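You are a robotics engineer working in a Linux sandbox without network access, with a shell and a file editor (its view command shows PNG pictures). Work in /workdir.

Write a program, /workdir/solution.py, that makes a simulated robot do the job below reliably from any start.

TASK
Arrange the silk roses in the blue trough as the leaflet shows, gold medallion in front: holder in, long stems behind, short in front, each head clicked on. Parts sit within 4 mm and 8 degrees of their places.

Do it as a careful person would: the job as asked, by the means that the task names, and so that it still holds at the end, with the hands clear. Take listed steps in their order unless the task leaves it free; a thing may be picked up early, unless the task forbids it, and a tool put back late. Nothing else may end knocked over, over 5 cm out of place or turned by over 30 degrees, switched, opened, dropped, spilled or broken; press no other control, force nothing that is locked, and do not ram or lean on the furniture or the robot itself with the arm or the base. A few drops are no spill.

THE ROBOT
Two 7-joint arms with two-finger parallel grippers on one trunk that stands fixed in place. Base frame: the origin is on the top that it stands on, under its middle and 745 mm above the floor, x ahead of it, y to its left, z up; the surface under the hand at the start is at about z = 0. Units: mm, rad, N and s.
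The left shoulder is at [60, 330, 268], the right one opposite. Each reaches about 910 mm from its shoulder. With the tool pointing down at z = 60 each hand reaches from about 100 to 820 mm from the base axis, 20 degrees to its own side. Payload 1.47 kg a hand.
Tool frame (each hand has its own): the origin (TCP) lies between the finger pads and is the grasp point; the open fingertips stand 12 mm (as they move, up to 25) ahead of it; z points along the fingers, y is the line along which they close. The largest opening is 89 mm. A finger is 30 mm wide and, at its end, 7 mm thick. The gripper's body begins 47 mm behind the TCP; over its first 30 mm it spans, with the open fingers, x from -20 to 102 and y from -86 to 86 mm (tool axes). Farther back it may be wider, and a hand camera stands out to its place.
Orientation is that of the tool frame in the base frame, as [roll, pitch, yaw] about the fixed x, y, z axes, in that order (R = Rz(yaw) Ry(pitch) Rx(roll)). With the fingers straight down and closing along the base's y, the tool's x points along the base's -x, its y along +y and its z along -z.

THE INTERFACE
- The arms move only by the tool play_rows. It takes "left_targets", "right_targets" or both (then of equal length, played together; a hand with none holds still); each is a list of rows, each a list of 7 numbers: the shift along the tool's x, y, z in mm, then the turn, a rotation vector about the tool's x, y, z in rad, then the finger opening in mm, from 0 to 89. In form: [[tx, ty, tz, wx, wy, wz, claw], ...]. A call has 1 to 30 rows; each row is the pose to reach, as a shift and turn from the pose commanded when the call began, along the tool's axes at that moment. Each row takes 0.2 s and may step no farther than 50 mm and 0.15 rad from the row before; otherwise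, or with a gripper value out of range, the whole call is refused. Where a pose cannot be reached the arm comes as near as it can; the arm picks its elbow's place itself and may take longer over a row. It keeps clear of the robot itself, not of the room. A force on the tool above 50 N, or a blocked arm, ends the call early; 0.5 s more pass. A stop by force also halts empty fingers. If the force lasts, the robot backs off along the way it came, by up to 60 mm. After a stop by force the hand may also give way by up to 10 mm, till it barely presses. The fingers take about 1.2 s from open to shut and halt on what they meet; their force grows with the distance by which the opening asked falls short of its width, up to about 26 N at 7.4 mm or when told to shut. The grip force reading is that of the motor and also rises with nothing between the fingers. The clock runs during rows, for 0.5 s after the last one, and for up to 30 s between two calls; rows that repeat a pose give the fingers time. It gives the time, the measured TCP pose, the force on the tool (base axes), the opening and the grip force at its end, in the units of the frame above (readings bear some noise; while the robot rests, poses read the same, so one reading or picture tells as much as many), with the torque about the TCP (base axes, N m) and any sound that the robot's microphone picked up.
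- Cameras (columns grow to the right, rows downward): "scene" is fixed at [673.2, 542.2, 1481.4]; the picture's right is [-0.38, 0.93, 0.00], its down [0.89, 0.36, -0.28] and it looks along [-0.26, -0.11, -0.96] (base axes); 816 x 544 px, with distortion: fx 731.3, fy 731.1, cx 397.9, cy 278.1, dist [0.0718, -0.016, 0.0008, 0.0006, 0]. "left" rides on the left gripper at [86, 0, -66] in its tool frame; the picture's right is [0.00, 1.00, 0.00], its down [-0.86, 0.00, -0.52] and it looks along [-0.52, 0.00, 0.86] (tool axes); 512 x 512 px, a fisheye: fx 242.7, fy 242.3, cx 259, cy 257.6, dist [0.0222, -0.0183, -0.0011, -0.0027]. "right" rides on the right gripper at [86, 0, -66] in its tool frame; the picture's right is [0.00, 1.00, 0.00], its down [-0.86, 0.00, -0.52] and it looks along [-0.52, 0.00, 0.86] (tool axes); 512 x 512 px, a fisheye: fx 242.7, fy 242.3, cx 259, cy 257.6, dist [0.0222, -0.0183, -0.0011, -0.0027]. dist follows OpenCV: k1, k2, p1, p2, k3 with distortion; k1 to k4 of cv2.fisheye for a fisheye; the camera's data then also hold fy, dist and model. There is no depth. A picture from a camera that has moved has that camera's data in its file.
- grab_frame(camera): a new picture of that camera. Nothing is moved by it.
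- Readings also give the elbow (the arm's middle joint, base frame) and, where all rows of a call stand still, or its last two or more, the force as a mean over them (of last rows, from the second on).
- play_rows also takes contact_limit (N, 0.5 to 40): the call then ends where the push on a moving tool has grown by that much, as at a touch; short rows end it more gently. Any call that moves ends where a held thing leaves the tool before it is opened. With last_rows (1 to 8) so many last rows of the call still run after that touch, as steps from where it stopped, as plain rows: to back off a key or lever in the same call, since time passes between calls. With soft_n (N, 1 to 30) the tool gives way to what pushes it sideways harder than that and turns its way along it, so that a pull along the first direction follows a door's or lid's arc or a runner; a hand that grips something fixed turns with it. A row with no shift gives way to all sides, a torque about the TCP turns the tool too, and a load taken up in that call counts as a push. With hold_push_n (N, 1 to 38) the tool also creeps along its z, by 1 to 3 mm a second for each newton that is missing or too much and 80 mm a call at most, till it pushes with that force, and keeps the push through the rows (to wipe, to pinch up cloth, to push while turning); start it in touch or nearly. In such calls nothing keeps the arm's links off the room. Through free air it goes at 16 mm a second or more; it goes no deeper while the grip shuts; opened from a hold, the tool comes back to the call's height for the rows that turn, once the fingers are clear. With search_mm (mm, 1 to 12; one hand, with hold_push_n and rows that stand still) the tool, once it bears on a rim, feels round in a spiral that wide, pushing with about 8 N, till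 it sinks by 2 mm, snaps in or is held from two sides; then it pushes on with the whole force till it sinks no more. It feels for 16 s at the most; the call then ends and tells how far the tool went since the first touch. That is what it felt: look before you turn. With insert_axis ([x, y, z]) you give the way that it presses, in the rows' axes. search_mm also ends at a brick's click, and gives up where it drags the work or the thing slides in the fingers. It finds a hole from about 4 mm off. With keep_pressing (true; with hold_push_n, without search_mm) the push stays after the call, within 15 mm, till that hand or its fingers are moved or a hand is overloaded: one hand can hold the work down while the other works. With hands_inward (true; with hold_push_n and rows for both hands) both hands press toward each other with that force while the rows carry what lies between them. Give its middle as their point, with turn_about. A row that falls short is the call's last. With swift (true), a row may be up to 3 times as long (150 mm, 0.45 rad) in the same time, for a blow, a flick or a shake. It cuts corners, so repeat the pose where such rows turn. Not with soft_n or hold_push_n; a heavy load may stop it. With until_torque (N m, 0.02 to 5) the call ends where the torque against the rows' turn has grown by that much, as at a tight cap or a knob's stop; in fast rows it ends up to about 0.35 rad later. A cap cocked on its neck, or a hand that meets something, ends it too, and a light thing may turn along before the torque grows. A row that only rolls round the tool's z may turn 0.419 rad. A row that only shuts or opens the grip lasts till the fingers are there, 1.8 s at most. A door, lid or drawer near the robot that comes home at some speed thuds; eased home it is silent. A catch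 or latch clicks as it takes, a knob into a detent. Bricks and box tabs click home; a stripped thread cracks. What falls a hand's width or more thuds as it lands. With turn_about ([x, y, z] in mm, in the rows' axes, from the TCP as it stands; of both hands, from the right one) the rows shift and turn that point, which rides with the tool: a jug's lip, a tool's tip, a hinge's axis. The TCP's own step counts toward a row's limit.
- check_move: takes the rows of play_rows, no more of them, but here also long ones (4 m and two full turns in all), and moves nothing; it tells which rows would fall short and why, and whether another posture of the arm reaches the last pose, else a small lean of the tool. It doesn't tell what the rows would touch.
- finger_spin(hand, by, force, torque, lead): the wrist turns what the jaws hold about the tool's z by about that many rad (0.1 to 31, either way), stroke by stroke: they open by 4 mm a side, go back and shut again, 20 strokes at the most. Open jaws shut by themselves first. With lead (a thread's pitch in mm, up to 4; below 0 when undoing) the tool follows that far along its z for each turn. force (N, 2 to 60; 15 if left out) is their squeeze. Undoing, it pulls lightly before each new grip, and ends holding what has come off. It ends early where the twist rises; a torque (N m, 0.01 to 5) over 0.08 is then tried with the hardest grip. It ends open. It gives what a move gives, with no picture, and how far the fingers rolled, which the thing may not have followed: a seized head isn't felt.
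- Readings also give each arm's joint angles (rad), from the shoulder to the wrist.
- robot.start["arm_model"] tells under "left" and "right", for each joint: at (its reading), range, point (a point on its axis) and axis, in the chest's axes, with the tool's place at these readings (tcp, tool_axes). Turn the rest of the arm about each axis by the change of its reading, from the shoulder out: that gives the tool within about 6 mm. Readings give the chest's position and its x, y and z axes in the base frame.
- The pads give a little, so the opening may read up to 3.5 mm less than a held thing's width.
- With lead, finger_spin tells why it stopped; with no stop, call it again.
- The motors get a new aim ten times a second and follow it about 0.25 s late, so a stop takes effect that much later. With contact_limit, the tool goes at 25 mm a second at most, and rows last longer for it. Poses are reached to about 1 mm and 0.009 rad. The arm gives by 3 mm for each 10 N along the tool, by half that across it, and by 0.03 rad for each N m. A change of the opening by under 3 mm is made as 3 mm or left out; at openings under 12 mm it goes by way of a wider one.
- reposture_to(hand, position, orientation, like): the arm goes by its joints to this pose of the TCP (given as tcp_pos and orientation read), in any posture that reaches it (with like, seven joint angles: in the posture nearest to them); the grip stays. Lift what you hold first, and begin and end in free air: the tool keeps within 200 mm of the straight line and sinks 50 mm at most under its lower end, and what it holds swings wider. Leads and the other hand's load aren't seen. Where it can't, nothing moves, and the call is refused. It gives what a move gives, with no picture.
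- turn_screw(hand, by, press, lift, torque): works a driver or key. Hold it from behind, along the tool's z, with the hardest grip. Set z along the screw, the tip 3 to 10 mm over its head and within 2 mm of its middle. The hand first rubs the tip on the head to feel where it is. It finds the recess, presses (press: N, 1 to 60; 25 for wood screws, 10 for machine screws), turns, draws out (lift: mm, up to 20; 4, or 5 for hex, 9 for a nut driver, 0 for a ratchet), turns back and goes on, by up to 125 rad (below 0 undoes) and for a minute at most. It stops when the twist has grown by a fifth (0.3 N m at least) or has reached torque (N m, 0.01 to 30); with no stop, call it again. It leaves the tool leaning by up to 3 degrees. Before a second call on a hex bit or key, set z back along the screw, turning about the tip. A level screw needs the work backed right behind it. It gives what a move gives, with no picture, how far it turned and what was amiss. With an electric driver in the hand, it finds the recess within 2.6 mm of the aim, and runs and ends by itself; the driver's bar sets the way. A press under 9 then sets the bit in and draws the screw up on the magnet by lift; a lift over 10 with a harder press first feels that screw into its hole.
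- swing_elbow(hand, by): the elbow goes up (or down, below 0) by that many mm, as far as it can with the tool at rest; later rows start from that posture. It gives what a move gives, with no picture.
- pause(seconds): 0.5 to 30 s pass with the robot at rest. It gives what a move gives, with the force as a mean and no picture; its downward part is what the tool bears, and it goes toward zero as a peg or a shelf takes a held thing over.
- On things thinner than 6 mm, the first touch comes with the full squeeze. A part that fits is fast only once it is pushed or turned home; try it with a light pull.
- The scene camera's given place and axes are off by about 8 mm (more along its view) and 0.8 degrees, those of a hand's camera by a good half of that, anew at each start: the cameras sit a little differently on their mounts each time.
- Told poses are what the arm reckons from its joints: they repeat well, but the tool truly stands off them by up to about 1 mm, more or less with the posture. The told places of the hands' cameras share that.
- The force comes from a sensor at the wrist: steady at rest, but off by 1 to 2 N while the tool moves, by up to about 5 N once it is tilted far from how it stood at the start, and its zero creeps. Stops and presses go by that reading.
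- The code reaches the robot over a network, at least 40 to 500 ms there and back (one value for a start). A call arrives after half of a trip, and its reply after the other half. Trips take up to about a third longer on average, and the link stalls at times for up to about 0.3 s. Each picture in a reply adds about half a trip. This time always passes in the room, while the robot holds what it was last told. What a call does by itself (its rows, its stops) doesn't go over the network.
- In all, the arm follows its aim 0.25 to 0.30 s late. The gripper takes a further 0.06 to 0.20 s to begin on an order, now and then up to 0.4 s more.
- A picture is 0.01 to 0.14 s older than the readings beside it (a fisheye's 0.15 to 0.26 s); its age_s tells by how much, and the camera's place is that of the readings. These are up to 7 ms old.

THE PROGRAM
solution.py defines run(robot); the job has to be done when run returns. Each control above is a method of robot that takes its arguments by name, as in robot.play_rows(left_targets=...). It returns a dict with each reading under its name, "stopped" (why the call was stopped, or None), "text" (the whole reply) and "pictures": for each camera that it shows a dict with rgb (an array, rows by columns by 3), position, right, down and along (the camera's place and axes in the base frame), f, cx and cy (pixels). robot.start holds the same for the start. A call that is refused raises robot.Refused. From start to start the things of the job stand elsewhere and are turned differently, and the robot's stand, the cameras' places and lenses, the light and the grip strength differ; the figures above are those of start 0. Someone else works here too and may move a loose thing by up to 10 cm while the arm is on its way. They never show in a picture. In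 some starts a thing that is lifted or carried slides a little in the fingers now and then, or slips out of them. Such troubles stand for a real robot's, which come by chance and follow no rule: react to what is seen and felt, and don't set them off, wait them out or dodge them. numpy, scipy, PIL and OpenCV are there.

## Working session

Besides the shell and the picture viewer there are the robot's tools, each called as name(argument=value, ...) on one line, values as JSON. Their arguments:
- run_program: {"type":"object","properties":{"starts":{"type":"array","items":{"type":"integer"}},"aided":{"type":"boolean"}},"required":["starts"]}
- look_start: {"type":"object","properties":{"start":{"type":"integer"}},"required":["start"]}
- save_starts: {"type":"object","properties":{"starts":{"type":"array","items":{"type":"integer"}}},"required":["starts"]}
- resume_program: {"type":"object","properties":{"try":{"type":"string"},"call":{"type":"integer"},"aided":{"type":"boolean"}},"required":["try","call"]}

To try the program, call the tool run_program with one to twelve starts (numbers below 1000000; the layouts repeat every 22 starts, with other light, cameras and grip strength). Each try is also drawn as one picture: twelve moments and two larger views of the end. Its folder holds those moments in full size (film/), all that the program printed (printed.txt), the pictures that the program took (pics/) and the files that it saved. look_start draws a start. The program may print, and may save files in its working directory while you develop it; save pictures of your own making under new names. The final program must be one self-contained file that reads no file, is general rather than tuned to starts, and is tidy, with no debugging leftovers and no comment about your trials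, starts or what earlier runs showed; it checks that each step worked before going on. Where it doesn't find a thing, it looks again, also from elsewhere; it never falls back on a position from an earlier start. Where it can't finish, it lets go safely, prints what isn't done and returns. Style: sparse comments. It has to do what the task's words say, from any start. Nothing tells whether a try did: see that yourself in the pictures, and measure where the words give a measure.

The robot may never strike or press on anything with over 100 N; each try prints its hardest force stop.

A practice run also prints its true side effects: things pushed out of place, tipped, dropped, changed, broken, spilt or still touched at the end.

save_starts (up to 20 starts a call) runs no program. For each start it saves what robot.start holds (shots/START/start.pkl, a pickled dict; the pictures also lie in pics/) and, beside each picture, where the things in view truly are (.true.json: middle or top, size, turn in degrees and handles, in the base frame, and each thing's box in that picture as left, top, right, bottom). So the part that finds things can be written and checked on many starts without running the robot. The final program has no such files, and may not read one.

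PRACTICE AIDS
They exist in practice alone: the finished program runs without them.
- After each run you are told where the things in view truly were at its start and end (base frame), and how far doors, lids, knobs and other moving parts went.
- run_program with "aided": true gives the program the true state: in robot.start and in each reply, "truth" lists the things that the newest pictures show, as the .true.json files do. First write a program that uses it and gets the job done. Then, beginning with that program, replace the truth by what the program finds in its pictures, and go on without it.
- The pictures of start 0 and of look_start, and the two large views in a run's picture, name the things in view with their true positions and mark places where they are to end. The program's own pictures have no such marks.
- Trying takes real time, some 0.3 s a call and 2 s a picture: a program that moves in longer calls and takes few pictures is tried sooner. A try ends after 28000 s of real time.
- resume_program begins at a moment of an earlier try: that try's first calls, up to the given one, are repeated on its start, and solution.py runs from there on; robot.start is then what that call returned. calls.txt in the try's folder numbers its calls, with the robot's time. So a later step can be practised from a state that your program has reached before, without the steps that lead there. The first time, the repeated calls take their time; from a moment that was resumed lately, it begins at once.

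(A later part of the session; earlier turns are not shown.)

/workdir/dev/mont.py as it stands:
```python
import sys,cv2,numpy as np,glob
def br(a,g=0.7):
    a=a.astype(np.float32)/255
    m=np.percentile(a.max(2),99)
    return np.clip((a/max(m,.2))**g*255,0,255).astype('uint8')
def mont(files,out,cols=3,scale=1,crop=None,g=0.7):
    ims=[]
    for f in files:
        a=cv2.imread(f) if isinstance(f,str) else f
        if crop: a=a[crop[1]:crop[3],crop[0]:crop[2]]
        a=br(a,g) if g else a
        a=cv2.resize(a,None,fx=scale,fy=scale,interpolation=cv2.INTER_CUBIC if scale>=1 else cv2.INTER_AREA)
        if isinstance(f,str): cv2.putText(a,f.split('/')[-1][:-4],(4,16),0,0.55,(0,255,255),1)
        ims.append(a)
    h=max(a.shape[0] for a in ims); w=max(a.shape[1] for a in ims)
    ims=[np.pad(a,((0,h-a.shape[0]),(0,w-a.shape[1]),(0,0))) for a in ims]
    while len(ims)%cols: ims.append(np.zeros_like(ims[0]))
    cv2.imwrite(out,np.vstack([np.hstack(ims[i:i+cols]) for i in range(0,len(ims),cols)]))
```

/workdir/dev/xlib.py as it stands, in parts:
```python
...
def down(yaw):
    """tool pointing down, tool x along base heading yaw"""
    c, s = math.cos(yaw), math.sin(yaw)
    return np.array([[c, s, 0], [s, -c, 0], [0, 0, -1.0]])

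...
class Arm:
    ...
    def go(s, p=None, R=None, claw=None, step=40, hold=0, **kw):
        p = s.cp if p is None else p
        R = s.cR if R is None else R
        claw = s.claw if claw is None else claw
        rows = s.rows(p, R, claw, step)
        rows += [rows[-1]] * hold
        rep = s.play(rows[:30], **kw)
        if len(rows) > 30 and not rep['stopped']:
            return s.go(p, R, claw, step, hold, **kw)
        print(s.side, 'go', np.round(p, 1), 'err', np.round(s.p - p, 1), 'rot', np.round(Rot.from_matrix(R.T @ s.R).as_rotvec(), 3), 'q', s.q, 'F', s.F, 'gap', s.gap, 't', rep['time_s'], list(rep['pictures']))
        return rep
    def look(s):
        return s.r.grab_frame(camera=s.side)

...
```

View /workdir/v/a.png

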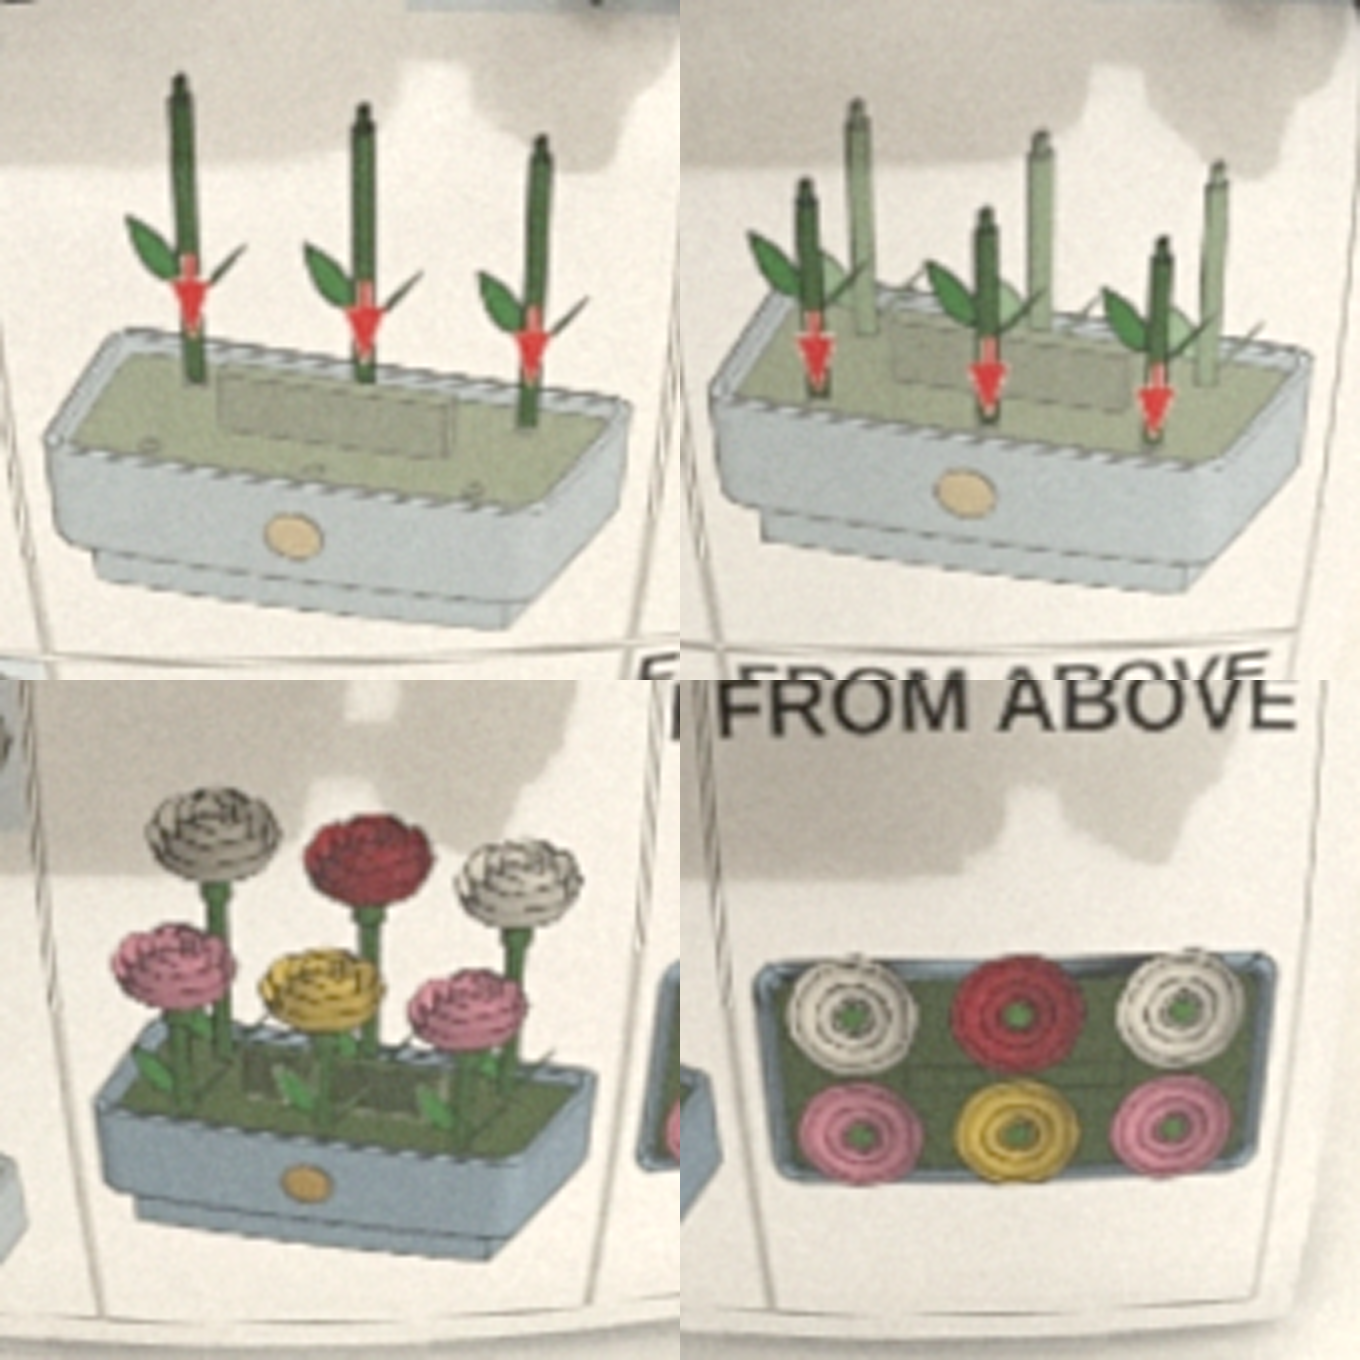

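View /workdir/v/b.png

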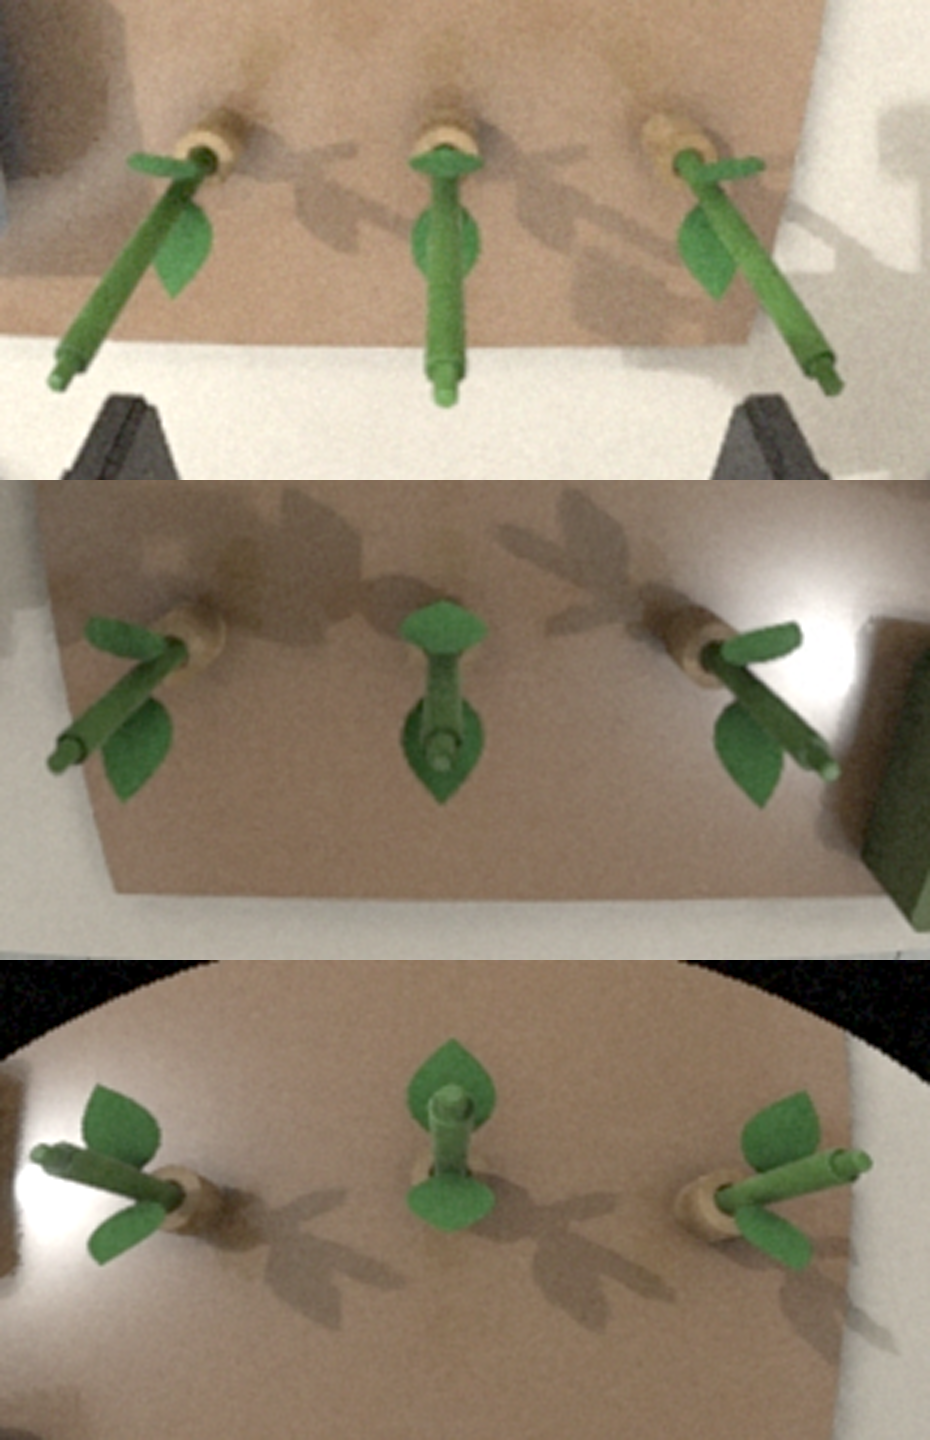

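```bash
cd /workdir; cat > dev/cam.py <<'EOF'
import json,glob,pickle,math
import numpy as np, cv2
from scipy.spatial.transform import Rotation as Rot
from scipy.optimize import least_squares
np.set_printoptions(precision=2,suppress=True,linewidth=170)
def load(f):
    d=json.load(open(f[:-4]+'.json')); d['rgb']=cv2.imread(f)[...,::-1].copy(); d['name']=f
    return d
class Cam:
    def __init__(s,d,c=np.zeros(6)):
        s.d=d
        R=np.array([d['right'],d['down'],d['along']],float).T
        u,_,vt=np.linalg.svd(R); R=u@vt
        s.p=np.array(d['position'],float)+R@c[:3]; s.R=R@Rot.from_rotvec(c[3:6]).as_matrix()
        s.f=np.array([d['f'],d['fy']]); s.c=np.array([d['cx'],d['cy']]); s.k=np.array(d['dist'],float)
    def proj(s,P):
        X=(np.asarray(P,float)-s.p)@s.R
        r=np.hypot(X[...,0],X[...,1])+1e-9; t=np.arctan2(r,X[...,2]); t2=t*t; k=s.k
        td=t*(1+t2*(k[0]+t2*(k[1]+t2*(k[2]+t2*k[3]))))
        return X[...,:2]*(td/r)[...,None]*s.f+s.c
    def ray(s,uv):
        x=(np.asarray(uv,float)-s.c)/s.f; td=np.hypot(x[...,0],x[...,1])+1e-9; t=td.copy(); k=s.k
        for _ in range(8):
            t2=t*t; t=td/(1+t2*(k[0]+t2*(k[1]+t2*(k[2]+t2*k[3]))))
        return np.concatenate([x*(np.sin(t)/td)[...,None],np.cos(t)[...,None]],-1)@s.R.T
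    def hit(s,uv,z):
        r=s.ray(uv); return s.p+r*((z-s.p[2])/r[...,2])[...,None]
    def plane(s,o,u,v,ur,vr,res):
        a=np.arange(ur[0],ur[1]+1e-6,res); b=np.arange(vr[0],vr[1]+1e-6,res)
        P=np.asarray(o,float)+a[None,:,None]*np.asarray(u,float)+b[:,None,None]*np.asarray(v,float)
        m=s.proj(P).astype(np.float32)
        return cv2.remap(s.d['rgb'],m[...,0],m[...,1],cv2.INTER_CUBIC)
EOF
cat > dev/t1.py <<'EOF'
import sys; sys.path.insert(0,'dev')
from cam import *
for i in range(0,8):
    d=pickle.load(open(f'shots/{i}/start.pkl','rb'))
    for sd in ['left']:
        R=Rot.from_euler('xyz',d[sd+'_orientation']).as_matrix(); p=d['pictures'][sd]
        print(i,sd,R.T@(p['position']-d[sd+'_tcp_pos']),np.round(R.T@p['along'],3).tolist(),p['f'],p['fy'],p['cx'],p['cy'],p['dist'].tolist(),p['rgb'].shape, d['pictures']['scene']['rgb'].shape, d['pictures']['scene']['model'])
P='runs/003_start3/pics/'
yaw=math.radians(89); u=np.array([math.cos(yaw),math.sin(yaw),0]); v=np.array([-u[1],u[0],0])
H=np.array([np.array([452,270,53])+a*65*u+b*25*v for a in(-1,0,1) for b in(-1,1)])
obs=[]
for n in ['002','007','010','013','016','019','026','032','035']:
    d=load(P+n+'_left.png'); c=Cam(d)
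    g=cv2.GaussianBlur(d['rgb'][...,1].astype(np.float32),(0,0),0.8)
    bg=cv2.medianBlur(d['rgb'][...,1],21).astype(np.float32)
    m=((g<0.55*bg)).astype('uint8')
    nl,lab,st,ce=cv2.connectedComponentsWithStats(m)
    for j,h in enumerate(H):
        q=c.proj(h); k=np.argmin(np.linalg.norm(ce[1:]-q,axis=1))+1
        if np.linalg.norm(ce[k]-q)<14 and 6<st[k,4]<200 and max(st[k,2:4])<18:
            obs.append((d,j,ce[k])); print(n,j,ce[k],ce[k]-q,st[k,4])
def res(x):
    return np.concatenate([Cam(d,x[:6]).proj(x[6:].reshape(6,3)[j])-uv for d,j,uv in obs]+[[x[8::3].mean()-53],x[:3]*.01])
s=least_squares(res,np.r_[np.zeros(6),H.ravel()],loss='soft_l1',f_scale=.5)
print(s.x[:3],s.x[3:6]*1000); print(s.x[6:].reshape(6,3)); print(s.fun)
np.save('dev/c3.npy',s.x[:6])
EOF
python3 dev/t1.py
```

```text
0 left [ 86.7    0.02 -66.3 ] [-0.517, 0.002, 0.856] 242.7 242.3 259.0 257.6 [0.0222, -0.0183, -0.0011, -0.0027] (512, 512, 3) (544, 816, 3) radial
1 left [ 86.5   -0.35 -66.4 ] [-0.516, -0.001, 0.857] 242.7 242.3 259.0 257.6 [0.0222, -0.0183, -0.0011, -0.0027] (512, 512, 3) (544, 816, 3) radial
2 left [ 86.6   -0.61 -66.7 ] [-0.517, -0.001, 0.856] 242.7 242.3 259.0 257.6 [0.0222, -0.0183, -0.0011, -0.0027] (512, 512, 3) (544, 816, 3) radial
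3 left [ 87.1   -0.29 -66.1 ] [-0.517, 0.001, 0.856] 242.7 242.3 259.0 257.6 [0.0222, -0.0183, -0.0011, -0.0027] (512, 512, 3) (544, 816, 3) radial
4 left [ 86.4    0.39 -66.3 ] [-0.516, -0.001, 0.856] 242.7 242.3 259.0 257.6 [0.0222, -0.0183, -0.0011, -0.0027] (512, 512, 3) (544, 816, 3) radial
5 left [ 86.     0.09 -66.4 ] [-0.519, -0.001, 0.855] 242.7 242.3 259.0 257.6 [0.0222, -0.0183, -0.0011, -0.0027] (512, 512, 3) (544, 816, 3) radial
6 left [ 86.63  -0.76 -66.43] [-0.518, 0.002, 0.855] 242.7 242.3 259.0 257.6 [0.0222, -0.0183, -0.0011, -0.0027] (512, 512, 3) (544, 816, 3) radial
7 left [ 86.3    0.56 -66.3 ] [-0.518, -0.0, 0.855] 242.7 242.3 259.0 257.6 [0.0222, -0.0183, -0.0011, -0.0027] (512, 512, 3) (544, 816, 3) radial
002 0 [136. 243.] [ 0.03 -0.57] 9
002 1 [128.75 210.58] [-0.77 -3.68] 12
002 2 [173.5 242.5] [ 0.2  -1.06] 14
002 3 [168.  208.5] [-0.53 -4.23] 16
002 4 [215.21 242.36] [ 0.27 -1.44] 14
002 5 [212.62 206.76] [-0.02 -5.2 ] 21
007 1 [  8.67 252.11] [ 0.08 -4.91] 9
007 3 [ 43.32 251.26] [ 0.02 -6.75] 31
007 4 [122.52 310.26] [ 2.72 -2.26] 42
007 5 [100.61 250.95] [ 1.2  -8.41] 59
010 0 [189.17 206.57] [-0.31  0.11] 47
010 1 [183.95 148.56] [-1.27 -5.42] 61
010 2 [257.66 205.84] [-0.55 -0.44] 56
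010 3 [258.19 146.01] [-1.   -6.21] 70
010 4 [326.25 207.62] [-0.52 -1.04] 52
010 5 [332.57 150.  ] [-0.32 -6.5 ] 61
013 0 [165.04 242.34] [0.53 0.48] 68
013 1 [152.57 163.69] [-1.44 -6.96] 122
013 2 [256.87 241.94] [-1.1  -0.62] 104
013 3 [257.48 158.76] [-1.83 -8.34] 164
013 4 [349.75 243.49] [-1.35 -1.16] 89
013 5 [362.99 165.55] [-1.04 -8.61] 127
016 0 [205.62 284.57] [-0.73 -1.94] 21
016 1 [200.55 245.42] [-1.38 -5.98] 31
016 2 [258.27 285.5 ] [-0.69 -2.15] 22
016 3 [258.92 245.78] [-0.81 -6.38] 36
016 4 [310.78 285.13] [-0.56 -2.77] 23
016 5 [317.13 246.29] [-0.08 -6.81] 31
019 0 [392.93 283.71] [-2.34 -1.28] 14
019 1 [405.11 247.89] [-1.59 -5.21] 18
019 2 [428.33 282.  ] [-1.76 -1.68] 9
019 3 [441.5 249. ] [-0.74 -5.16] 12
019 5 [470. 250.] [ 0.19 -5.09] 7
026 0 [159.27  52.39] [ 0.82 -2.64] 33
026 1 [159.7   98.14] [1.5 1.7] 37
026 2 [108.62  66.62] [ 0.56 -2.02] 26
026 3 [109.07 109.41] [0.9  2.22] 27
026 4 [68.86 83.07] [ 0.22 -1.31] 14
026 5 [ 69.69 121.94] [0.64 2.32] 16
032 0 [321.27  45.54] [-0.94 -2.93] 37
032 1 [320.81  92.48] [-0.4   1.56] 42
032 2 [257.39  40.89] [-0.99 -2.45] 44
032 3 [256.7   88.94] [-0.86  2.35] 47
032 4 [193.33  44.92] [-1.25 -1.95] 39
032 5 [193.07  92.05] [-0.92  2.75] 42
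035 0 [360.47  10.32] [-2.35 -1.47] 19
035 1 [363.85  76.41] [-0.82  3.12] 106
035 3 [258.5   64.81] [-0.62  4.41] 148
035 4 [157.37   7.44] [-0.84 -1.11] 41
035 5 [152.81  74.92] [-0.65  5.02] 115
[ 0.51  1.69 -2.75] [-6.59  0.18  2.22]
[[478.54 203.73  52.82]
 [422.67 204.15  52.96]
 [479.16 269.43  53.21]
 [423.32 270.11  53.09]
 [479.93 335.41  53.11]
 [424.19 336.34  52.8 ]]
[ 0.41 -0.15  0.11 -0.18  0.13  0.03  0.14 -0.25  0.31  0.03  0.33  0.2  -0.08 -0.09  0.    0.22 -0.01  0.17 -0.1  -0.03 -0.01 -0.04 -0.26  0.25 -0.28 -0.06 -0.25  0.08
 -0.26 -0.03 -0.18  0.03 -0.13 -0.67 -0.07  0.03  0.09 -0.24  0.15 -0.19 -0.09 -0.43  0.14 -0.22  0.46  0.47  0.02  0.65  0.18  0.39 -0.01  0.49  0.23  0.65  0.17  0.58
 -0.08 -0.37 -0.1  -0.05 -0.07 -0.06 -0.09 -0.04 -0.5   0.01 -0.02 -0.09 -0.14 -0.17 -0.14 -0.18 -0.01 -0.35 -0.14 -0.28 -0.1  -0.27  0.06 -0.01  0.01 -0.02  0.11 -0.02
  0.29 -0.21  0.08  0.08 -0.01 -0.18  0.3  -1.19 -0.36  0.57 -0.16  0.56 -0.02  0.12  0.11  0.42 -0.    0.01  0.02 -0.03]
```

```bash
cd /workdir && cat > dev/e2.py <<'EOF'
def th(arm, name, near=None):
    c = [t for t in arm.rep['truth'] if t['name'] == name]
    if near is not None: c.sort(key=lambda t: np.linalg.norm(np.array(t['centre'][:2]) - near))
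    return c[0]
def show(rep):
    print('   ', [l for l in rep['text'].split('\n') if not l.startswith(('right', 'chest', 'left_elbow', 'left_joint', 'left_ori'))][:14])
def truth(rep, key):
    print('   T', [(t['name'][:9], t['centre'], t['yaw'], t['tilt'], t['foot_top_z']) for t in rep.get('truth', []) if key in t['name']])
def run(robot):
    L = Arm(robot, 'left')
    hp = math.pi / 2
    yaw = math.radians(89); u = np.array([math.cos(yaw), math.sin(yaw), 0]); f = np.array([u[1], -u[0], 0])
    Z = np.array([0, 0, 1.])
    H = np.array([451.3, 269.8, 0]); T = H - 145 * f
    L.go(H + 220 * Z, down(yaw + math.pi), 40)
    L.go(H + 120 * Z); L.look()
    L.go(H + 81 * Z, contact_limit=5); L.look()
    show(L.go(claw=0, hold=2)); L.look()
    L.go(H + 175 * Z, step=20); truth(L.look(), 'holder')
    L.go(T + 175 * Z, step=20); truth(L.look(), 'holder')
    L.go(T + 162 * Z, step=20); L.look()
    show(L.go(T + 81 * Z, step=5, contact_limit=8)); truth(L.look(), 'holder')
    L.go(claw=40, hold=2)
    L.go(T + 230 * Z); truth(L.look(), 'holder')
    S = np.array([279.3, 92, 0])
    L.go(S + 230 * Z, claw=30)
    L.go(S + 160 * Z); L.look()
    L.go(S + 130 * Z, step=10, contact_limit=4); L.look()
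    show(L.go(claw=0, hold=2)); L.look()
    show(L.go(S + 170 * Z, step=10))
    L.go(S + 250 * Z, step=20); truth(L.look(), 'long')
    B = T - 28 * f - 66 * u
    L.go(B + 250 * Z, down(yaw - hp), step=20); truth(L.look(), 'long')
    L.go(B + 205 * Z, step=20); truth(L.look(), 'long')
    show(L.go(B + 130 * Z, step=5, contact_limit=8)); truth(L.look(), 'long')
EOF
cat dev/xlib.py dev/e2.py > solution.py
```

```text
(no output)
```

run_program(starts=[3], aided=true)

```text
start 3: the program ran to its end; ended at 45 s after 34 calls; force stops 0; side effects: none; picture: runs/004_start3/film.png
truly, at the start (base frame, mm): blue flower trough middle [307.0, 272.0, 47.0], turned 89.0 degrees; green stem holder middle [452.0, 270.0, 43.0], turned 89.0 degrees; long rose stem middle [278.0, -58.0, 73.0], turned 179.0 degrees; long rose stem middle [279.0, 17.0, 73.0], turned 179.0 degrees; long rose stem middle [280.0, 92.0, 73.0], turned 179.0 degrees; short rose stem middle [408.0, -59.0, 56.0], turned 179.0 degrees; short rose stem middle [409.0, 16.0, 56.0], turned 179.0 degrees; short rose stem middle [410.0, 91.0, 56.0], turned 179.0 degrees; white silk rose middle [414.0, 528.0, 42.0], turned 89.0 degrees; red silk rose middle [293.0, 447.0, 42.0], turned 89.0 degrees; white silk rose middle [295.0, 611.0, 42.0], turned 89.0 degrees; pink silk rose middle [413.0, 446.0, 42.0], turned 89.0 degrees; yellow silk rose middle [415.0, 610.0, 42.0], turned 89.0 degrees; pink silk rose middle [294.0, 529.0, 42.0], turned 89.0 degrees; brown work board middle [352.0, 271.0, 16.0], turned 89.0 degrees; rose leaflet middle [11.0, 619.0, 133.0], turned 72.0 degrees
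truly, at the end (base frame, mm): blue flower trough middle [307.0, 272.0, 47.0], turned 89.0 degrees; green stem holder middle [452.0, 270.0, 43.0], turned 89.0 degrees; long rose stem middle [278.0, -58.0, 73.0], turned 179.0 degrees; long rose stem middle [279.0, 17.0, 73.0], turned 179.0 degrees; long rose stem middle [280.0, 92.0, 73.0], turned 179.0 degrees; short rose stem middle [408.0, -59.0, 56.0], turned 179.0 degrees; short rose stem middle [409.0, 16.0, 56.0], turned 179.0 degrees; short rose stem middle [410.0, 91.0, 56.0], turned 179.0 degrees; white silk rose middle [414.0, 528.0, 42.0], turned 89.0 degrees; red silk rose middle [293.0, 447.0, 42.0], turned 89.0 degrees; white silk rose middle [295.0, 611.0, 42.0], turned 89.0 degrees; pink silk rose middle [413.0, 446.0, 42.0], turned 89.0 degrees; yellow silk rose middle [415.0, 610.0, 42.0], turned 89.0 degrees; pink silk rose middle [294.0, 529.0, 42.0], turned 89.0 degrees; brown work board middle [352.0, 271.0, 16.0], turned 89.0 degrees; rose leaflet middle [11.0, 619.0, 133.0], turned 72.0 degrees
['time_s: 32.3', 'left_tcp_pos: [199.2, 240.7, 290.9]', 'left_ft_force: [0.3, 0.0, 0.0]', 'left_mean force: [0.25, 0.0, 0.14]', 'left_moment: [0.01, 0.02, 0.0]', 'left_finger_gap: 0.0', 'left_gripper_force: 22.4', "left joints allow a turn about the tool's z of: [0.349, -2.094]"]
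left go [279.3  92.  170. ] err [-80.1 148.9 161.4] rot [-0.005  0.006  0.404] q [-2.445 -1.871  0.045  2.251  0.098  2.758  1.923] F [ 0.4  0.  -0.1] gap 0.0 t 34.4 []
    ['time_s: 34.4', 'left_tcp_pos: [199.2, 240.9, 331.4]', 'left_ft_force: [0.4, 0.0, -0.1]', 'left_moment: [0.0, 0.03, -0.01]', 'left_finger_gap: 0.0', 'left_gripper_force: 22.9', "left joints allow a turn about the tool's z of: [1.047, -2.094]"]
left go [279.3  92.  250. ] err [-79.7 149.5 161.9] rot [-0.005  0.006  0.404] q [-2.45  -1.6    0.04   1.977  0.091  2.761  1.925] F [ 0.1  0.1 -0.2] gap 0.0 t 36.0 []
   T [('long rose', [278.0, -58.0, 73.0], 179.0, 0, [9.0, 137.0]), ('long rose', [279.0, 17.0, 73.0], 179.0, 0, [9.0, 137.0]), ('long rose', [280.0, 92.0, 73.0], 179.0, 0, [9.0, 137.0])]
left go [277.2 206.8 250. ] err [-37.7 130.9 161. ] rot [-0.005 -0.002  0.552] q [-3.067 -1.609  0.038  1.948  0.101  2.8    2.74 ] F [0.1 0.2 0.1] gap 0.0 t 39.7 []
   T [('long rose', [278.0, -58.0, 73.0], 179.0, 0, [9.0, 137.0]), ('long rose', [279.0, 17.0, 73.0], 179.0, 0, [9.0, 137.0]), ('long rose', [280.0, 92.0, 73.0], 179.0, 0, [9.0, 137.0])]
left go [277.2 206.8 205. ] err [-38.9 130.4 160.8] rot [-0.005 -0.002  0.552] q [-3.07  -1.761  0.038  2.108  0.096  2.789  2.728] F [0.1 0.1 0.1] gap 0.0 t 41.4 []
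   T [('long rose', [278.0, -58.0, 73.0], 179.0, 0, [9.0, 137.0]), ('long rose', [279.0, 17.0, 73.0], 179.0, 0, [9.0, 137.0]), ('long rose', [280.0, 92.0, 73.0], 179.0, 0, [9.0, 137.0])]
left go [277.2 206.8 130. ] err [-39.2 130.4 185.7] rot [-0.005 -0.002  0.552] q [-3.061 -1.932  0.044  2.267  0.11   2.803  2.74 ] F [0.2 0.  0.2] gap 0.0 t 44.9 []
    ['time_s: 44.9', 'left_tcp_pos: [238.0, 337.2, 315.7]', 'left_ft_force: [0.2, 0.0, 0.2]', 'left_moment: [0.0, 0.03, 0.0]', 'left_finger_gap: 0.0', 'left_gripper_force: 22.6', "left hand out of reach, approached as far as the arm can: row 11 (row 11: the arm would meet the robot's body; short by 5.0 mm and 0.0 rad)", "left joints allow a turn about the tool's z of: [6.283, 0.0]"]
   T [('long rose', [278.0, -58.0, 73.0], 179.0, 0, [9.0, 137.0]), ('long rose', [279.0, 17.0, 73.0], 179.0, 0, [9.0, 137.0]), ('long rose', [280.0, 92.0, 73.0], 179.0, 0, [9.0, 137.0])]
```

```bash
cd /workdir; head -12 runs/004_start3/printed.txt | cut -c1-600; cat runs/004_start3/calls.txt | head -5 | cut -c1-300
```

```text
left go [451.3 269.8 220. ] err [-22.7  66.2  26.5] rot [-0.004  0.001  0.396] q [-2.391 -2.021  0.513  2.154  1.41   2.681  3.06 ] F [-0.1  0.  -0.2] gap 40.3 t 2.9 []
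left go [451.3 269.8 120. ] err [-24.   66.5 123.9] rot [-0.002  0.003  0.398] q [-2.368 -2.019  0.534  2.164  1.405  2.662  3.063] F [0.2 0.  0. ] gap 40.3 t 3.9 []
left go [451.3 269.8  81. ] err [-24.4  66.9 159.7] rot [-0.002  0.003  0.398] q [-2.351 -2.021  0.55   2.175  1.403  2.646  3.067] F [ 0.1  0.  -0.1] gap 40.3 t 5.4 []
left go [451.3 269.8  81. ] err [-24.4  66.9 159.6] rot [-0.005  0.006  0.404] q [-2.351 -2.018  0.553  2.173  1.401  2.648  3.061] F [0.2 0.1 0. ] gap 0.0 t 7.8 []
    ['time_s: 7.8', 'left_tcp_pos: [426.9, 336.7, 240.6]', 'left_ft_force: [0.2, 0.1, 0.0]', 'left_mean force: [0.15, 0.08, -0.02]', 'left_moment: [0.0, 0.01, 0.0]', 'left_finger_gap: 0.0', 'left_gripper_force: 20.9', "left joints allow a turn about the tool's z of: [6.283, 0.0]"]
left go [451.3 269.8 175. ] err [-24.6  67.7 159.6] rot [-0.005  0.004  0.403] q [-2.398 -1.719  0.485  1.918  1.232  2.637  3.005] F [ 0.2 -0.1 -0.1] gap 0.0 t 10.1 []
   T [('green ste', [452.0, 270.0, 43.0], 89.0, 0, [9.0, 77.0])]
left go [306.3 272.3 175. ] err [-11.6 123.8 160. ] rot [-0.001  0.007  0.404] q [-2.354 -1.672  0.478  2.218  0.785  2.449  2.539] F [0.2 0.2 0.1] gap 0.0 t 12.9 []
   T [('green ste', [452.0, 270.0, 43.0], 89.0, 0, [9.0, 77.0])]
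left go [306.3 272.3 162. ] err [-11.6 123.9 159.8] rot [-0.005  0.006  0.403] q [-2.346 -1.71   0.492  2.257  0.801  2.443  2.541] F [0.1 0.1 0.1] gap 0.0 t 14.3 []
left go [306.3 272.3  81. ] err [-12.4 123.9 160.5] rot [-0.003  0.009  0.403] q [-2.213 -1.92   0.632  2.492  0.941  2.396  2.623] F [0.1 0.2 0.1] gap 0.0 t 18.9 []
    ['time_s: 18.9', 'left_tcp_pos: [293.9, 396.2, 241.5]', 'left_ft_force: [0.1, 0.2, 0.1]', 'left_moment: [-0.02, -0.01, 0.01]', 'left_finger_gap: 0.0', 'left_gripper_force: 20.7', "left joints allow a turn about the tool's z of: [6.283, -0.524]"]
1 2.9 s play_rows
2 3.9 s play_rows
3 4.2 s grab_frame
4 5.4 s play_rows
5 5.6 s grab_frame
```

```bash
cd /workdir && python3 - <<'EOF'
s=open('dev/xlib.py').read()
s=s.replace("""'t', rep['time_s'], list(rep['pictures']))
""","""'el', rep[s.side + '_elbow'], 't', rep['time_s'])
        if not rep['stopped'] and not kw and np.linalg.norm(s.p - p) > 6: raise RuntimeError(rep['text'])
""")
open('dev/xlib.py','w').write(s)
s=open('dev/e2.py').read()
s=s.replace("L.go(H + 220 * Z, down(yaw + math.pi), 40)","L.go(H + 220 * Z, down(yaw), 40)")
open('dev/e2.py','w').write(s)
EOF
cat dev/xlib.py dev/e2.py > solution.py
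```

```text
(no output)
```

run_program(starts=[3], aided=true)

```text
start 3: the program ran to its end; ended at 47 s after 34 calls; force stops 0; side effects: rose stem2 is still touched; picture: runs/005_start3/film.png
truly, at the start (base frame, mm): blue flower trough middle [307.0, 272.0, 47.0], turned 89.0 degrees; green stem holder middle [452.0, 270.0, 43.0], turned 89.0 degrees; long rose stem middle [278.0, -58.0, 73.0], turned 179.0 degrees; long rose stem middle [279.0, 17.0, 73.0], turned 179.0 degrees; long rose stem middle [280.0, 92.0, 73.0], turned 179.0 degrees; short rose stem middle [408.0, -59.0, 56.0], turned 179.0 degrees; short rose stem middle [409.0, 16.0, 56.0], turned 179.0 degrees; short rose stem middle [410.0, 91.0, 56.0], turned 179.0 degrees; white silk rose middle [414.0, 528.0, 42.0], turned 89.0 degrees; red silk rose middle [293.0, 447.0, 42.0], turned 89.0 degrees; white silk rose middle [295.0, 611.0, 42.0], turned 89.0 degrees; pink silk rose middle [413.0, 446.0, 42.0], turned 89.0 degrees; yellow silk rose middle [415.0, 610.0, 42.0], turned 89.0 degrees; pink silk rose middle [294.0, 529.0, 42.0], turned 89.0 degrees; brown work board middle [352.0, 271.0, 16.0], turned 89.0 degrees; rose leaflet middle [11.0, 619.0, 133.0], turned 72.0 degrees
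truly, at the end (base frame, mm): blue flower trough middle [307.0, 272.0, 47.0], turned 89.0 degrees; green stem holder middle [306.0, 273.0, 70.0], turned 89.0 degrees; long rose stem middle [278.0, -58.0, 73.0], turned 179.0 degrees; long rose stem middle [279.0, 17.0, 73.0], turned 179.0 degrees; long rose stem middle [277.0, 207.0, 108.0], turned 90.0 degrees; short rose stem middle [408.0, -59.0, 56.0], turned 179.0 degrees; short rose stem middle [409.0, 16.0, 56.0], turned 179.0 degrees; short rose stem middle [410.0, 91.0, 56.0], turned 179.0 degrees; white silk rose middle [414.0, 528.0, 42.0], turned 89.0 degrees; red silk rose middle [293.0, 447.0, 42.0], turned 89.0 degrees; white silk rose middle [295.0, 611.0, 42.0], turned 89.0 degrees; pink silk rose middle [413.0, 446.0, 42.0], turned 89.0 degrees; yellow silk rose middle [415.0, 610.0, 42.0], turned 89.0 degrees; pink silk rose middle [294.0, 529.0, 42.0], turned 89.0 degrees; brown work board middle [352.0, 271.0, 16.0], turned 89.0 degrees
 ] err [ 0.5  0.1 -0.5] rot [-0.002  0.    -0.001] q [ 0.014 -0.599  0.771  2.613  0.475  1.033  1.986] F [ 0.1  0.3 -0.2] gap 8.0 el [-74.1, 295.0, 531.0] t 36.4
    ['time_s: 36.4', 'left_tcp_pos: [279.8, 92.1, 169.5]', 'left_ft_force: [0.1, 0.3, -0.2]', 'left_moment: [-0.04, 0.0, -0.01]', 'left_finger_gap: 8.0', 'left_gripper_force: 27.8', "left joints allow a turn about the tool's z of: [6.283, -1.396]"]
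left go [279.3  92.  250. ] err [ 0.  -0.3 -0.2] rot [-0.     0.002 -0.002] q [ 0.016 -0.681  0.658  2.442  0.412  1.292  1.991] F [ 0.  -0.2 -0.3] gap 8.0 el [-92.0, 300.0, 522.1] t 38.2
   T [('long rose', [278.0, -58.0, 73.0], 179.0, 0, [9.0, 137.0]), ('long rose', [279.0, 17.0, 73.0], 179.0, 0, [9.0, 137.0]), ('long rose', [279.0, 91.0, 193.0], 179.0, 0, [129.0, 257.0])]
left go [277.2 206.8 250. ] err [-0.2 -0.6 -0.3] rot [ 0.009 -0.    -0.005] q [ 0.367 -0.819  0.122  2.635  0.084  1.325  0.419] F [ 0.3 -0.1  0. ] gap 8.0 el [-109.0, 388.0, 505.8] t 41.8
   T [('long rose', [278.0, -58.0, 73.0], 179.0, 0, [9.0, 137.0]), ('long rose', [279.0, 17.0, 73.0], 179.0, 0, [9.0, 137.0]), ('long rose', [277.0, 206.0, 193.0], 90.0, 0, [129.0, 257.0])]
left go [277.2 206.8 205. ] err [-0.2 -0.1 -0.2] rot [ 0.008  0.002 -0.003] q [ 0.37  -0.799  0.134  2.754  0.096  1.187  0.414] F [ 0.   0.  -0.2] gap 8.0 el [-105.0, 386.0, 510.3] t 43.6
   T [('long rose', [278.0, -58.0, 73.0], 179.0, 0, [9.0, 137.0]), ('long rose', [279.0, 17.0, 73.0], 179.0, 0, [9.0, 137.0]), ('long rose', [277.0, 207.0, 148.0], 90.0, 0, [84.0, 213.0])]
STOP stopped in row 10 (left hand): the force on the tool changed by as much as was asked; the commanded pose now lies on the row's line, as far along as the tool got
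left go [277.2 206.8 130. ] err [ 0.2 -0.5 34.5] rot [ 0.009  0.002 -0.003] q [ 0.372 -0.749  0.15   2.847  0.108  1.044  0.414] F [0.3 0.4 1.7] gap 8.0 el [-92.9, 381.1, 518.0] t 46.8
    ['time_s: 46.8', 'left_tcp_pos: [277.4, 206.3, 164.5]', 'left_ft_force: [0.3, 0.4, 1.7]', 'left_moment: [0.02, 0.04, 0.0]', 'left_finger_gap: 8.0', 'left_gripper_force: 28.2', "left joints allow a turn about the tool's z of: [4.712, -3.491]", "stopped in row 10 (left hand): the force on the tool changed by as much as was asked; the commanded pose now lies on the row's line, as far along as the tool got"]
   T [('long rose', [278.0, -58.0, 73.0], 179.0, 0, [9.0, 137.0]), ('long rose', [279.0, 17.0, 73.0], 179.0, 0, [9.0, 137.0]), ('long rose', [277.0, 207.0, 108.0], 90.0, 1, [44.0, 172.0])]
```

```bash
cd /workdir; cat runs/005_start3/printed.txt | cut -c1-420; python3 -c "
import sys; sys.path.insert(0,'dev')
from mont import *
f=sorted(glob.glob('runs/005_start3/pics/*left.png'))
print(len(f))
mont(f[1:],'v/a.png',5,0.8,crop=(56,0,456,440))
"
```

```text
left go [451.3 269.8 220. ] err [-0.2 -0.4 -1. ] rot [0.002 0.    0.003] q [-0.23  -0.25   0.36   2.313  0.099  1.066  1.621] F [-0.1 -0.1  0.1] gap 40.3 el [39.9, 305.9, 563.8] t 3.1
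left go [451.3 269.8 120. ] err [-0.6  0.2  0. ] rot [ 0.003 -0.002  0.002] q [-0.234 -0.084  0.386  2.468  0.049  0.754  1.667] F [0.  0.  0.1] gap 40.3 el [88.0, 315.7, 564.1] t 4.5
left go [451.3 269.8  81. ] err [-0.3  0.  -0.7] rot [ 0.001 -0.002  0.002] q [-0.234  0.016  0.386  2.505 -0.009  0.623  1.71 ] F [0.2 0.1 0. ] gap 40.3 el [116.9, 322.9, 559.8] t 7.2
left go [451.3 269.8  81. ] err [-0.3  0.  -0.3] rot [ 0.001 -0.002  0.002] q [-0.234  0.016  0.386  2.505 -0.007  0.623  1.71 ] F [ 0.3 -0.2  0.1] gap 10.1 el [116.0, 323.0, 560.2] t 9.9
    ['time_s: 9.9', 'left_tcp_pos: [451.0, 269.8, 80.7]', 'left_ft_force: [0.3, -0.2, 0.1]', 'left_mean force: [0.28, 0.12, 0.2]', 'left_moment: [0.0, -0.01, -0.01]', 'left_finger_gap: 10.1', 'left_gripper_force: 27.9', "left joints allow a turn about the tool's z of: [4.712, -1.222]"]
left go [451.3 269.8 175. ] err [-0.2  0.5  0.1] rot [ 0.001 -0.002  0.   ] q [-0.222 -0.192  0.361  2.393  0.086  0.93   1.635] F [ 0.4  0.2 -1.3] gap 10.1 el [57.1, 310.2, 565.1] t 12.2
   T [('green ste', [451.0, 271.0, 137.0], 89.0, 0, [103.0, 171.0])]
left go [306.3 272.3 175. ] err [-0.6 -0.1 -0.7] rot [ 0.001 -0.002  0.002] q [-0.086 -0.782  0.304  2.817  0.241  1.094  1.573] F [ 0.3  0.1 -0.9] gap 10.1 el [-109.1, 300.1, 510.9] t 15.0
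   T [('green ste', [306.0, 273.0, 137.0], 89.0, 0, [103.0, 171.0])]
left go [306.3 272.3 162. ] err [-0.5  0.5 -0.4] rot [0.001 0.    0.002] q [-0.086 -0.761  0.312  2.845  0.248  1.047  1.571] F [ 0.2  0.1 -1. ] gap 10.1 el [-104.1, 299.9, 514.9] t 16.4
STOP stopped in row 13 (left hand): the force on the tool changed by as much as was asked; the commanded pose now lies on the row's line, as far along as the tool got
left go [306.3 272.3  81. ] err [ 0.5  0.1 26.5] rot [ 0.001 -0.002  0.002] q [-0.08  -0.625  0.36   2.939  0.288  0.817  1.569] F [0.5 0.1 0.3] gap 10.1 el [-69.2, 301.1, 535.2] t 20.2
    ['time_s: 20.2', 'left_tcp_pos: [306.8, 272.4, 107.5]', 'left_ft_force: [0.5, 0.1, 0.3]', 'left_moment: [0.0, 0.01, 0.02]', 'left_finger_gap: 10.1', 'left_gripper_force: 27.9', "left joints allow a turn about the tool's z of: [5.76, -2.094]", "stopped in row 13 (left hand): the force on the tool changed by as much as was asked; the commanded pose now lies on the row's line, as far along as the tool got"]
   T [('green ste', [307.0, 273.0, 70.0], 89.0, 0, [36.0, 104.0])]
left go [306.8 272.4 107.5] err [-0.3  0.1  0. ] rot [0. 0. 0.] q [-0.08  -0.625  0.36   2.939  0.288  0.817  1.569] F [ 0.2  0.1 -0.1] gap 40.3 el [-70.0, 300.9, 534.1] t 22.8
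left go [306.3 272.3 230. ] err [-1.5 -0.3 -0.3] rot [-0.002  0.    -0.002] q [-0.105 -0.838  0.272  2.686  0.211  1.278  1.571] F [-0.2  0.  -0.1] gap 40.3 el [-121.0, 297.0, 501.9] t 24.3
   T [('green ste', [307.0, 273.0, 70.0], 89.0, 0, [36.0, 104.0])]
left go [279.3  92.  230. ] err [ 0.2  0.4 -0.4] rot [-0.002  0.    -0.001] q [ 0.016 -0.67   0.682  2.491  0.429  1.232  1.984] F [0.1 0.1 0.1] gap 30.4 el [-91.0, 298.9, 522.9] t 27.4
left go [279.3  92.  160. ] err [-0.3 -0.3 -0.8] rot [-0.    -0.    -0.001] q [ 0.009 -0.579  0.791  2.628  0.482  0.998  1.988] F [0.4 0.  0.1] gap 30.4 el [-70.1, 294.0, 534.0] t 29.3
left go [279.3  92.  130. ] err [-0.1  0.4 -0.8] rot [-0.     0.002 -0.001] q [-0.009 -0.51   0.846  2.676  0.494  0.883  1.993] F [0.2 0.1 0.1] gap 30.4 el [-51.9, 290.0, 540.9] t 31.7
left go [279.3  92.  130. ] err [-0.1  0.4 -0.6] rot [-0.002  0.    -0.001] q [-0.009 -0.511  0.846  2.676  0.494  0.883  1.993] F [0.2 0.  0.1] gap 8.0 el [-52.9, 289.9, 541.1] t 34.1
    ['time_s: 34.1', 'left_tcp_pos: [279.2, 92.4, 129.4]', 'left_ft_force: [0.2, 0.0, 0.1]', 'left_mean force: [0.2, 0.06, 0.12]', 'left_moment: [-0.01, 0.02, 0.0]', 'left_finger_gap: 8.0', 'left_gripper_force: 27.9', "left joints allow a turn about the tool's z of: [6.283, -1.396]"]
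left go [279.3  92.  170. ] err [ 0.5  0.1 -0.5] rot [-0.002  0.    -0.001] q [ 0.014 -0.599  0.771  2.613  0.475  1.033  1.986] F [ 0.1  0.3 -0.2] gap 8.0 el [-74.1, 295.0, 531.0] t 36.4
    ['time_s: 36.4', 'left_tcp_pos: [279.8, 92.1, 169.5]', 'left_ft_force: [0.1, 0.3, -0.2]', 'left_moment: [-0.04, 0.0, -0.01]', 'left_finger_gap: 8.0', 'left_gripper_force: 27.8', "left joints allow a turn about the tool's z of: [6.283, -1.396]"]
left go [279.3  92.  250. ] err [ 0.  -0.3 -0.2] rot [-0.     0.002 -0.002] q [ 0.016 -0.681  0.658  2.442  0.412  1.292  1.991] F [ 0.  -0.2 -0.3] gap 8.0 el [-92.0, 300.0, 522.1] t 38.2
   T [('long rose', [278.0, -58.0, 73.0], 179.0, 0, [9.0, 137.0]), ('long rose', [279.0, 17.0, 73.0], 179.0, 0, [9.0, 137.0]), ('long rose', [279.0, 91.0, 193.0], 179.0, 0, [129.0, 257.0])]
left go [277.2 206.8 250. ] err [-0.2 -0.6 -0.3] rot [ 0.009 -0.    -0.005] q [ 0.367 -0.819  0.122  2.635  0.084  1.325  0.419] F [ 0.3 -0.1  0. ] gap 8.0 el [-109.0, 388.0, 505.8] t 41.8
   T [('long rose', [278.0, -58.0, 73.0], 179.0, 0, [9.0, 137.0]), ('long rose', [279.0, 17.0, 73.0], 179.0, 0, [9.0, 137.0]), ('long rose', [277.0, 206.0, 193.0], 90.0, 0, [129.0, 257.0])]
left go [277.2 206.8 205. ] err [-0.2 -0.1 -0.2] rot [ 0.008  0.002 -0.003] q [ 0.37  -0.799  0.134  2.754  0.096  1.187  0.414] F [ 0.   0.  -0.2] gap 8.0 el [-105.0, 386.0, 510.3] t 43.6
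   T [('long rose', [278.0, -58.0, 73.0], 179.0, 0, [9.0, 137.0]), ('long rose', [279.0, 17.0, 73.0], 179.0, 0, [9.0, 137.0]), ('long rose', [277.0, 207.0, 148.0], 90.0, 0, [84.0, 213.0])]
STOP stopped in row 10 (left hand): the force on the tool changed by as much as was asked; the commanded pose now lies on the row's line, as far along as the tool got
left go [277.2 206.8 130. ] err [ 0.2 -0.5 34.5] rot [ 0.009  0.002 -0.003] q [ 0.372 -0.749  0.15   2.847  0.108  1.044  0.414] F [0.3 0.4 1.7] gap 8.0 el [-92.9, 381.1, 518.0] t 46.8
    ['time_s: 46.8', 'left_tcp_pos: [277.4, 206.3, 164.5]', 'left_ft_force: [0.3, 0.4, 1.7]', 'left_moment: [0.02, 0.04, 0.0]', 'left_finger_gap: 8.0', 'left_gripper_force: 28.2', "left joints allow a turn about the tool's z of: [4.712, -3.491]", "stopped in row 10 (left hand): the force on the tool changed by as much as was asked; the commanded pose now lies on the row's line, as far along as the tool got"]
   T [('long rose', [278.0, -58.0, 73.0], 179.0, 0, [9.0, 137.0]), ('long rose', [279.0, 17.0, 73.0], 179.0, 0, [9.0, 137.0]), ('long rose', [277.0, 207.0, 108.0], 90.0, 1, [44.0, 172.0])]
16
```

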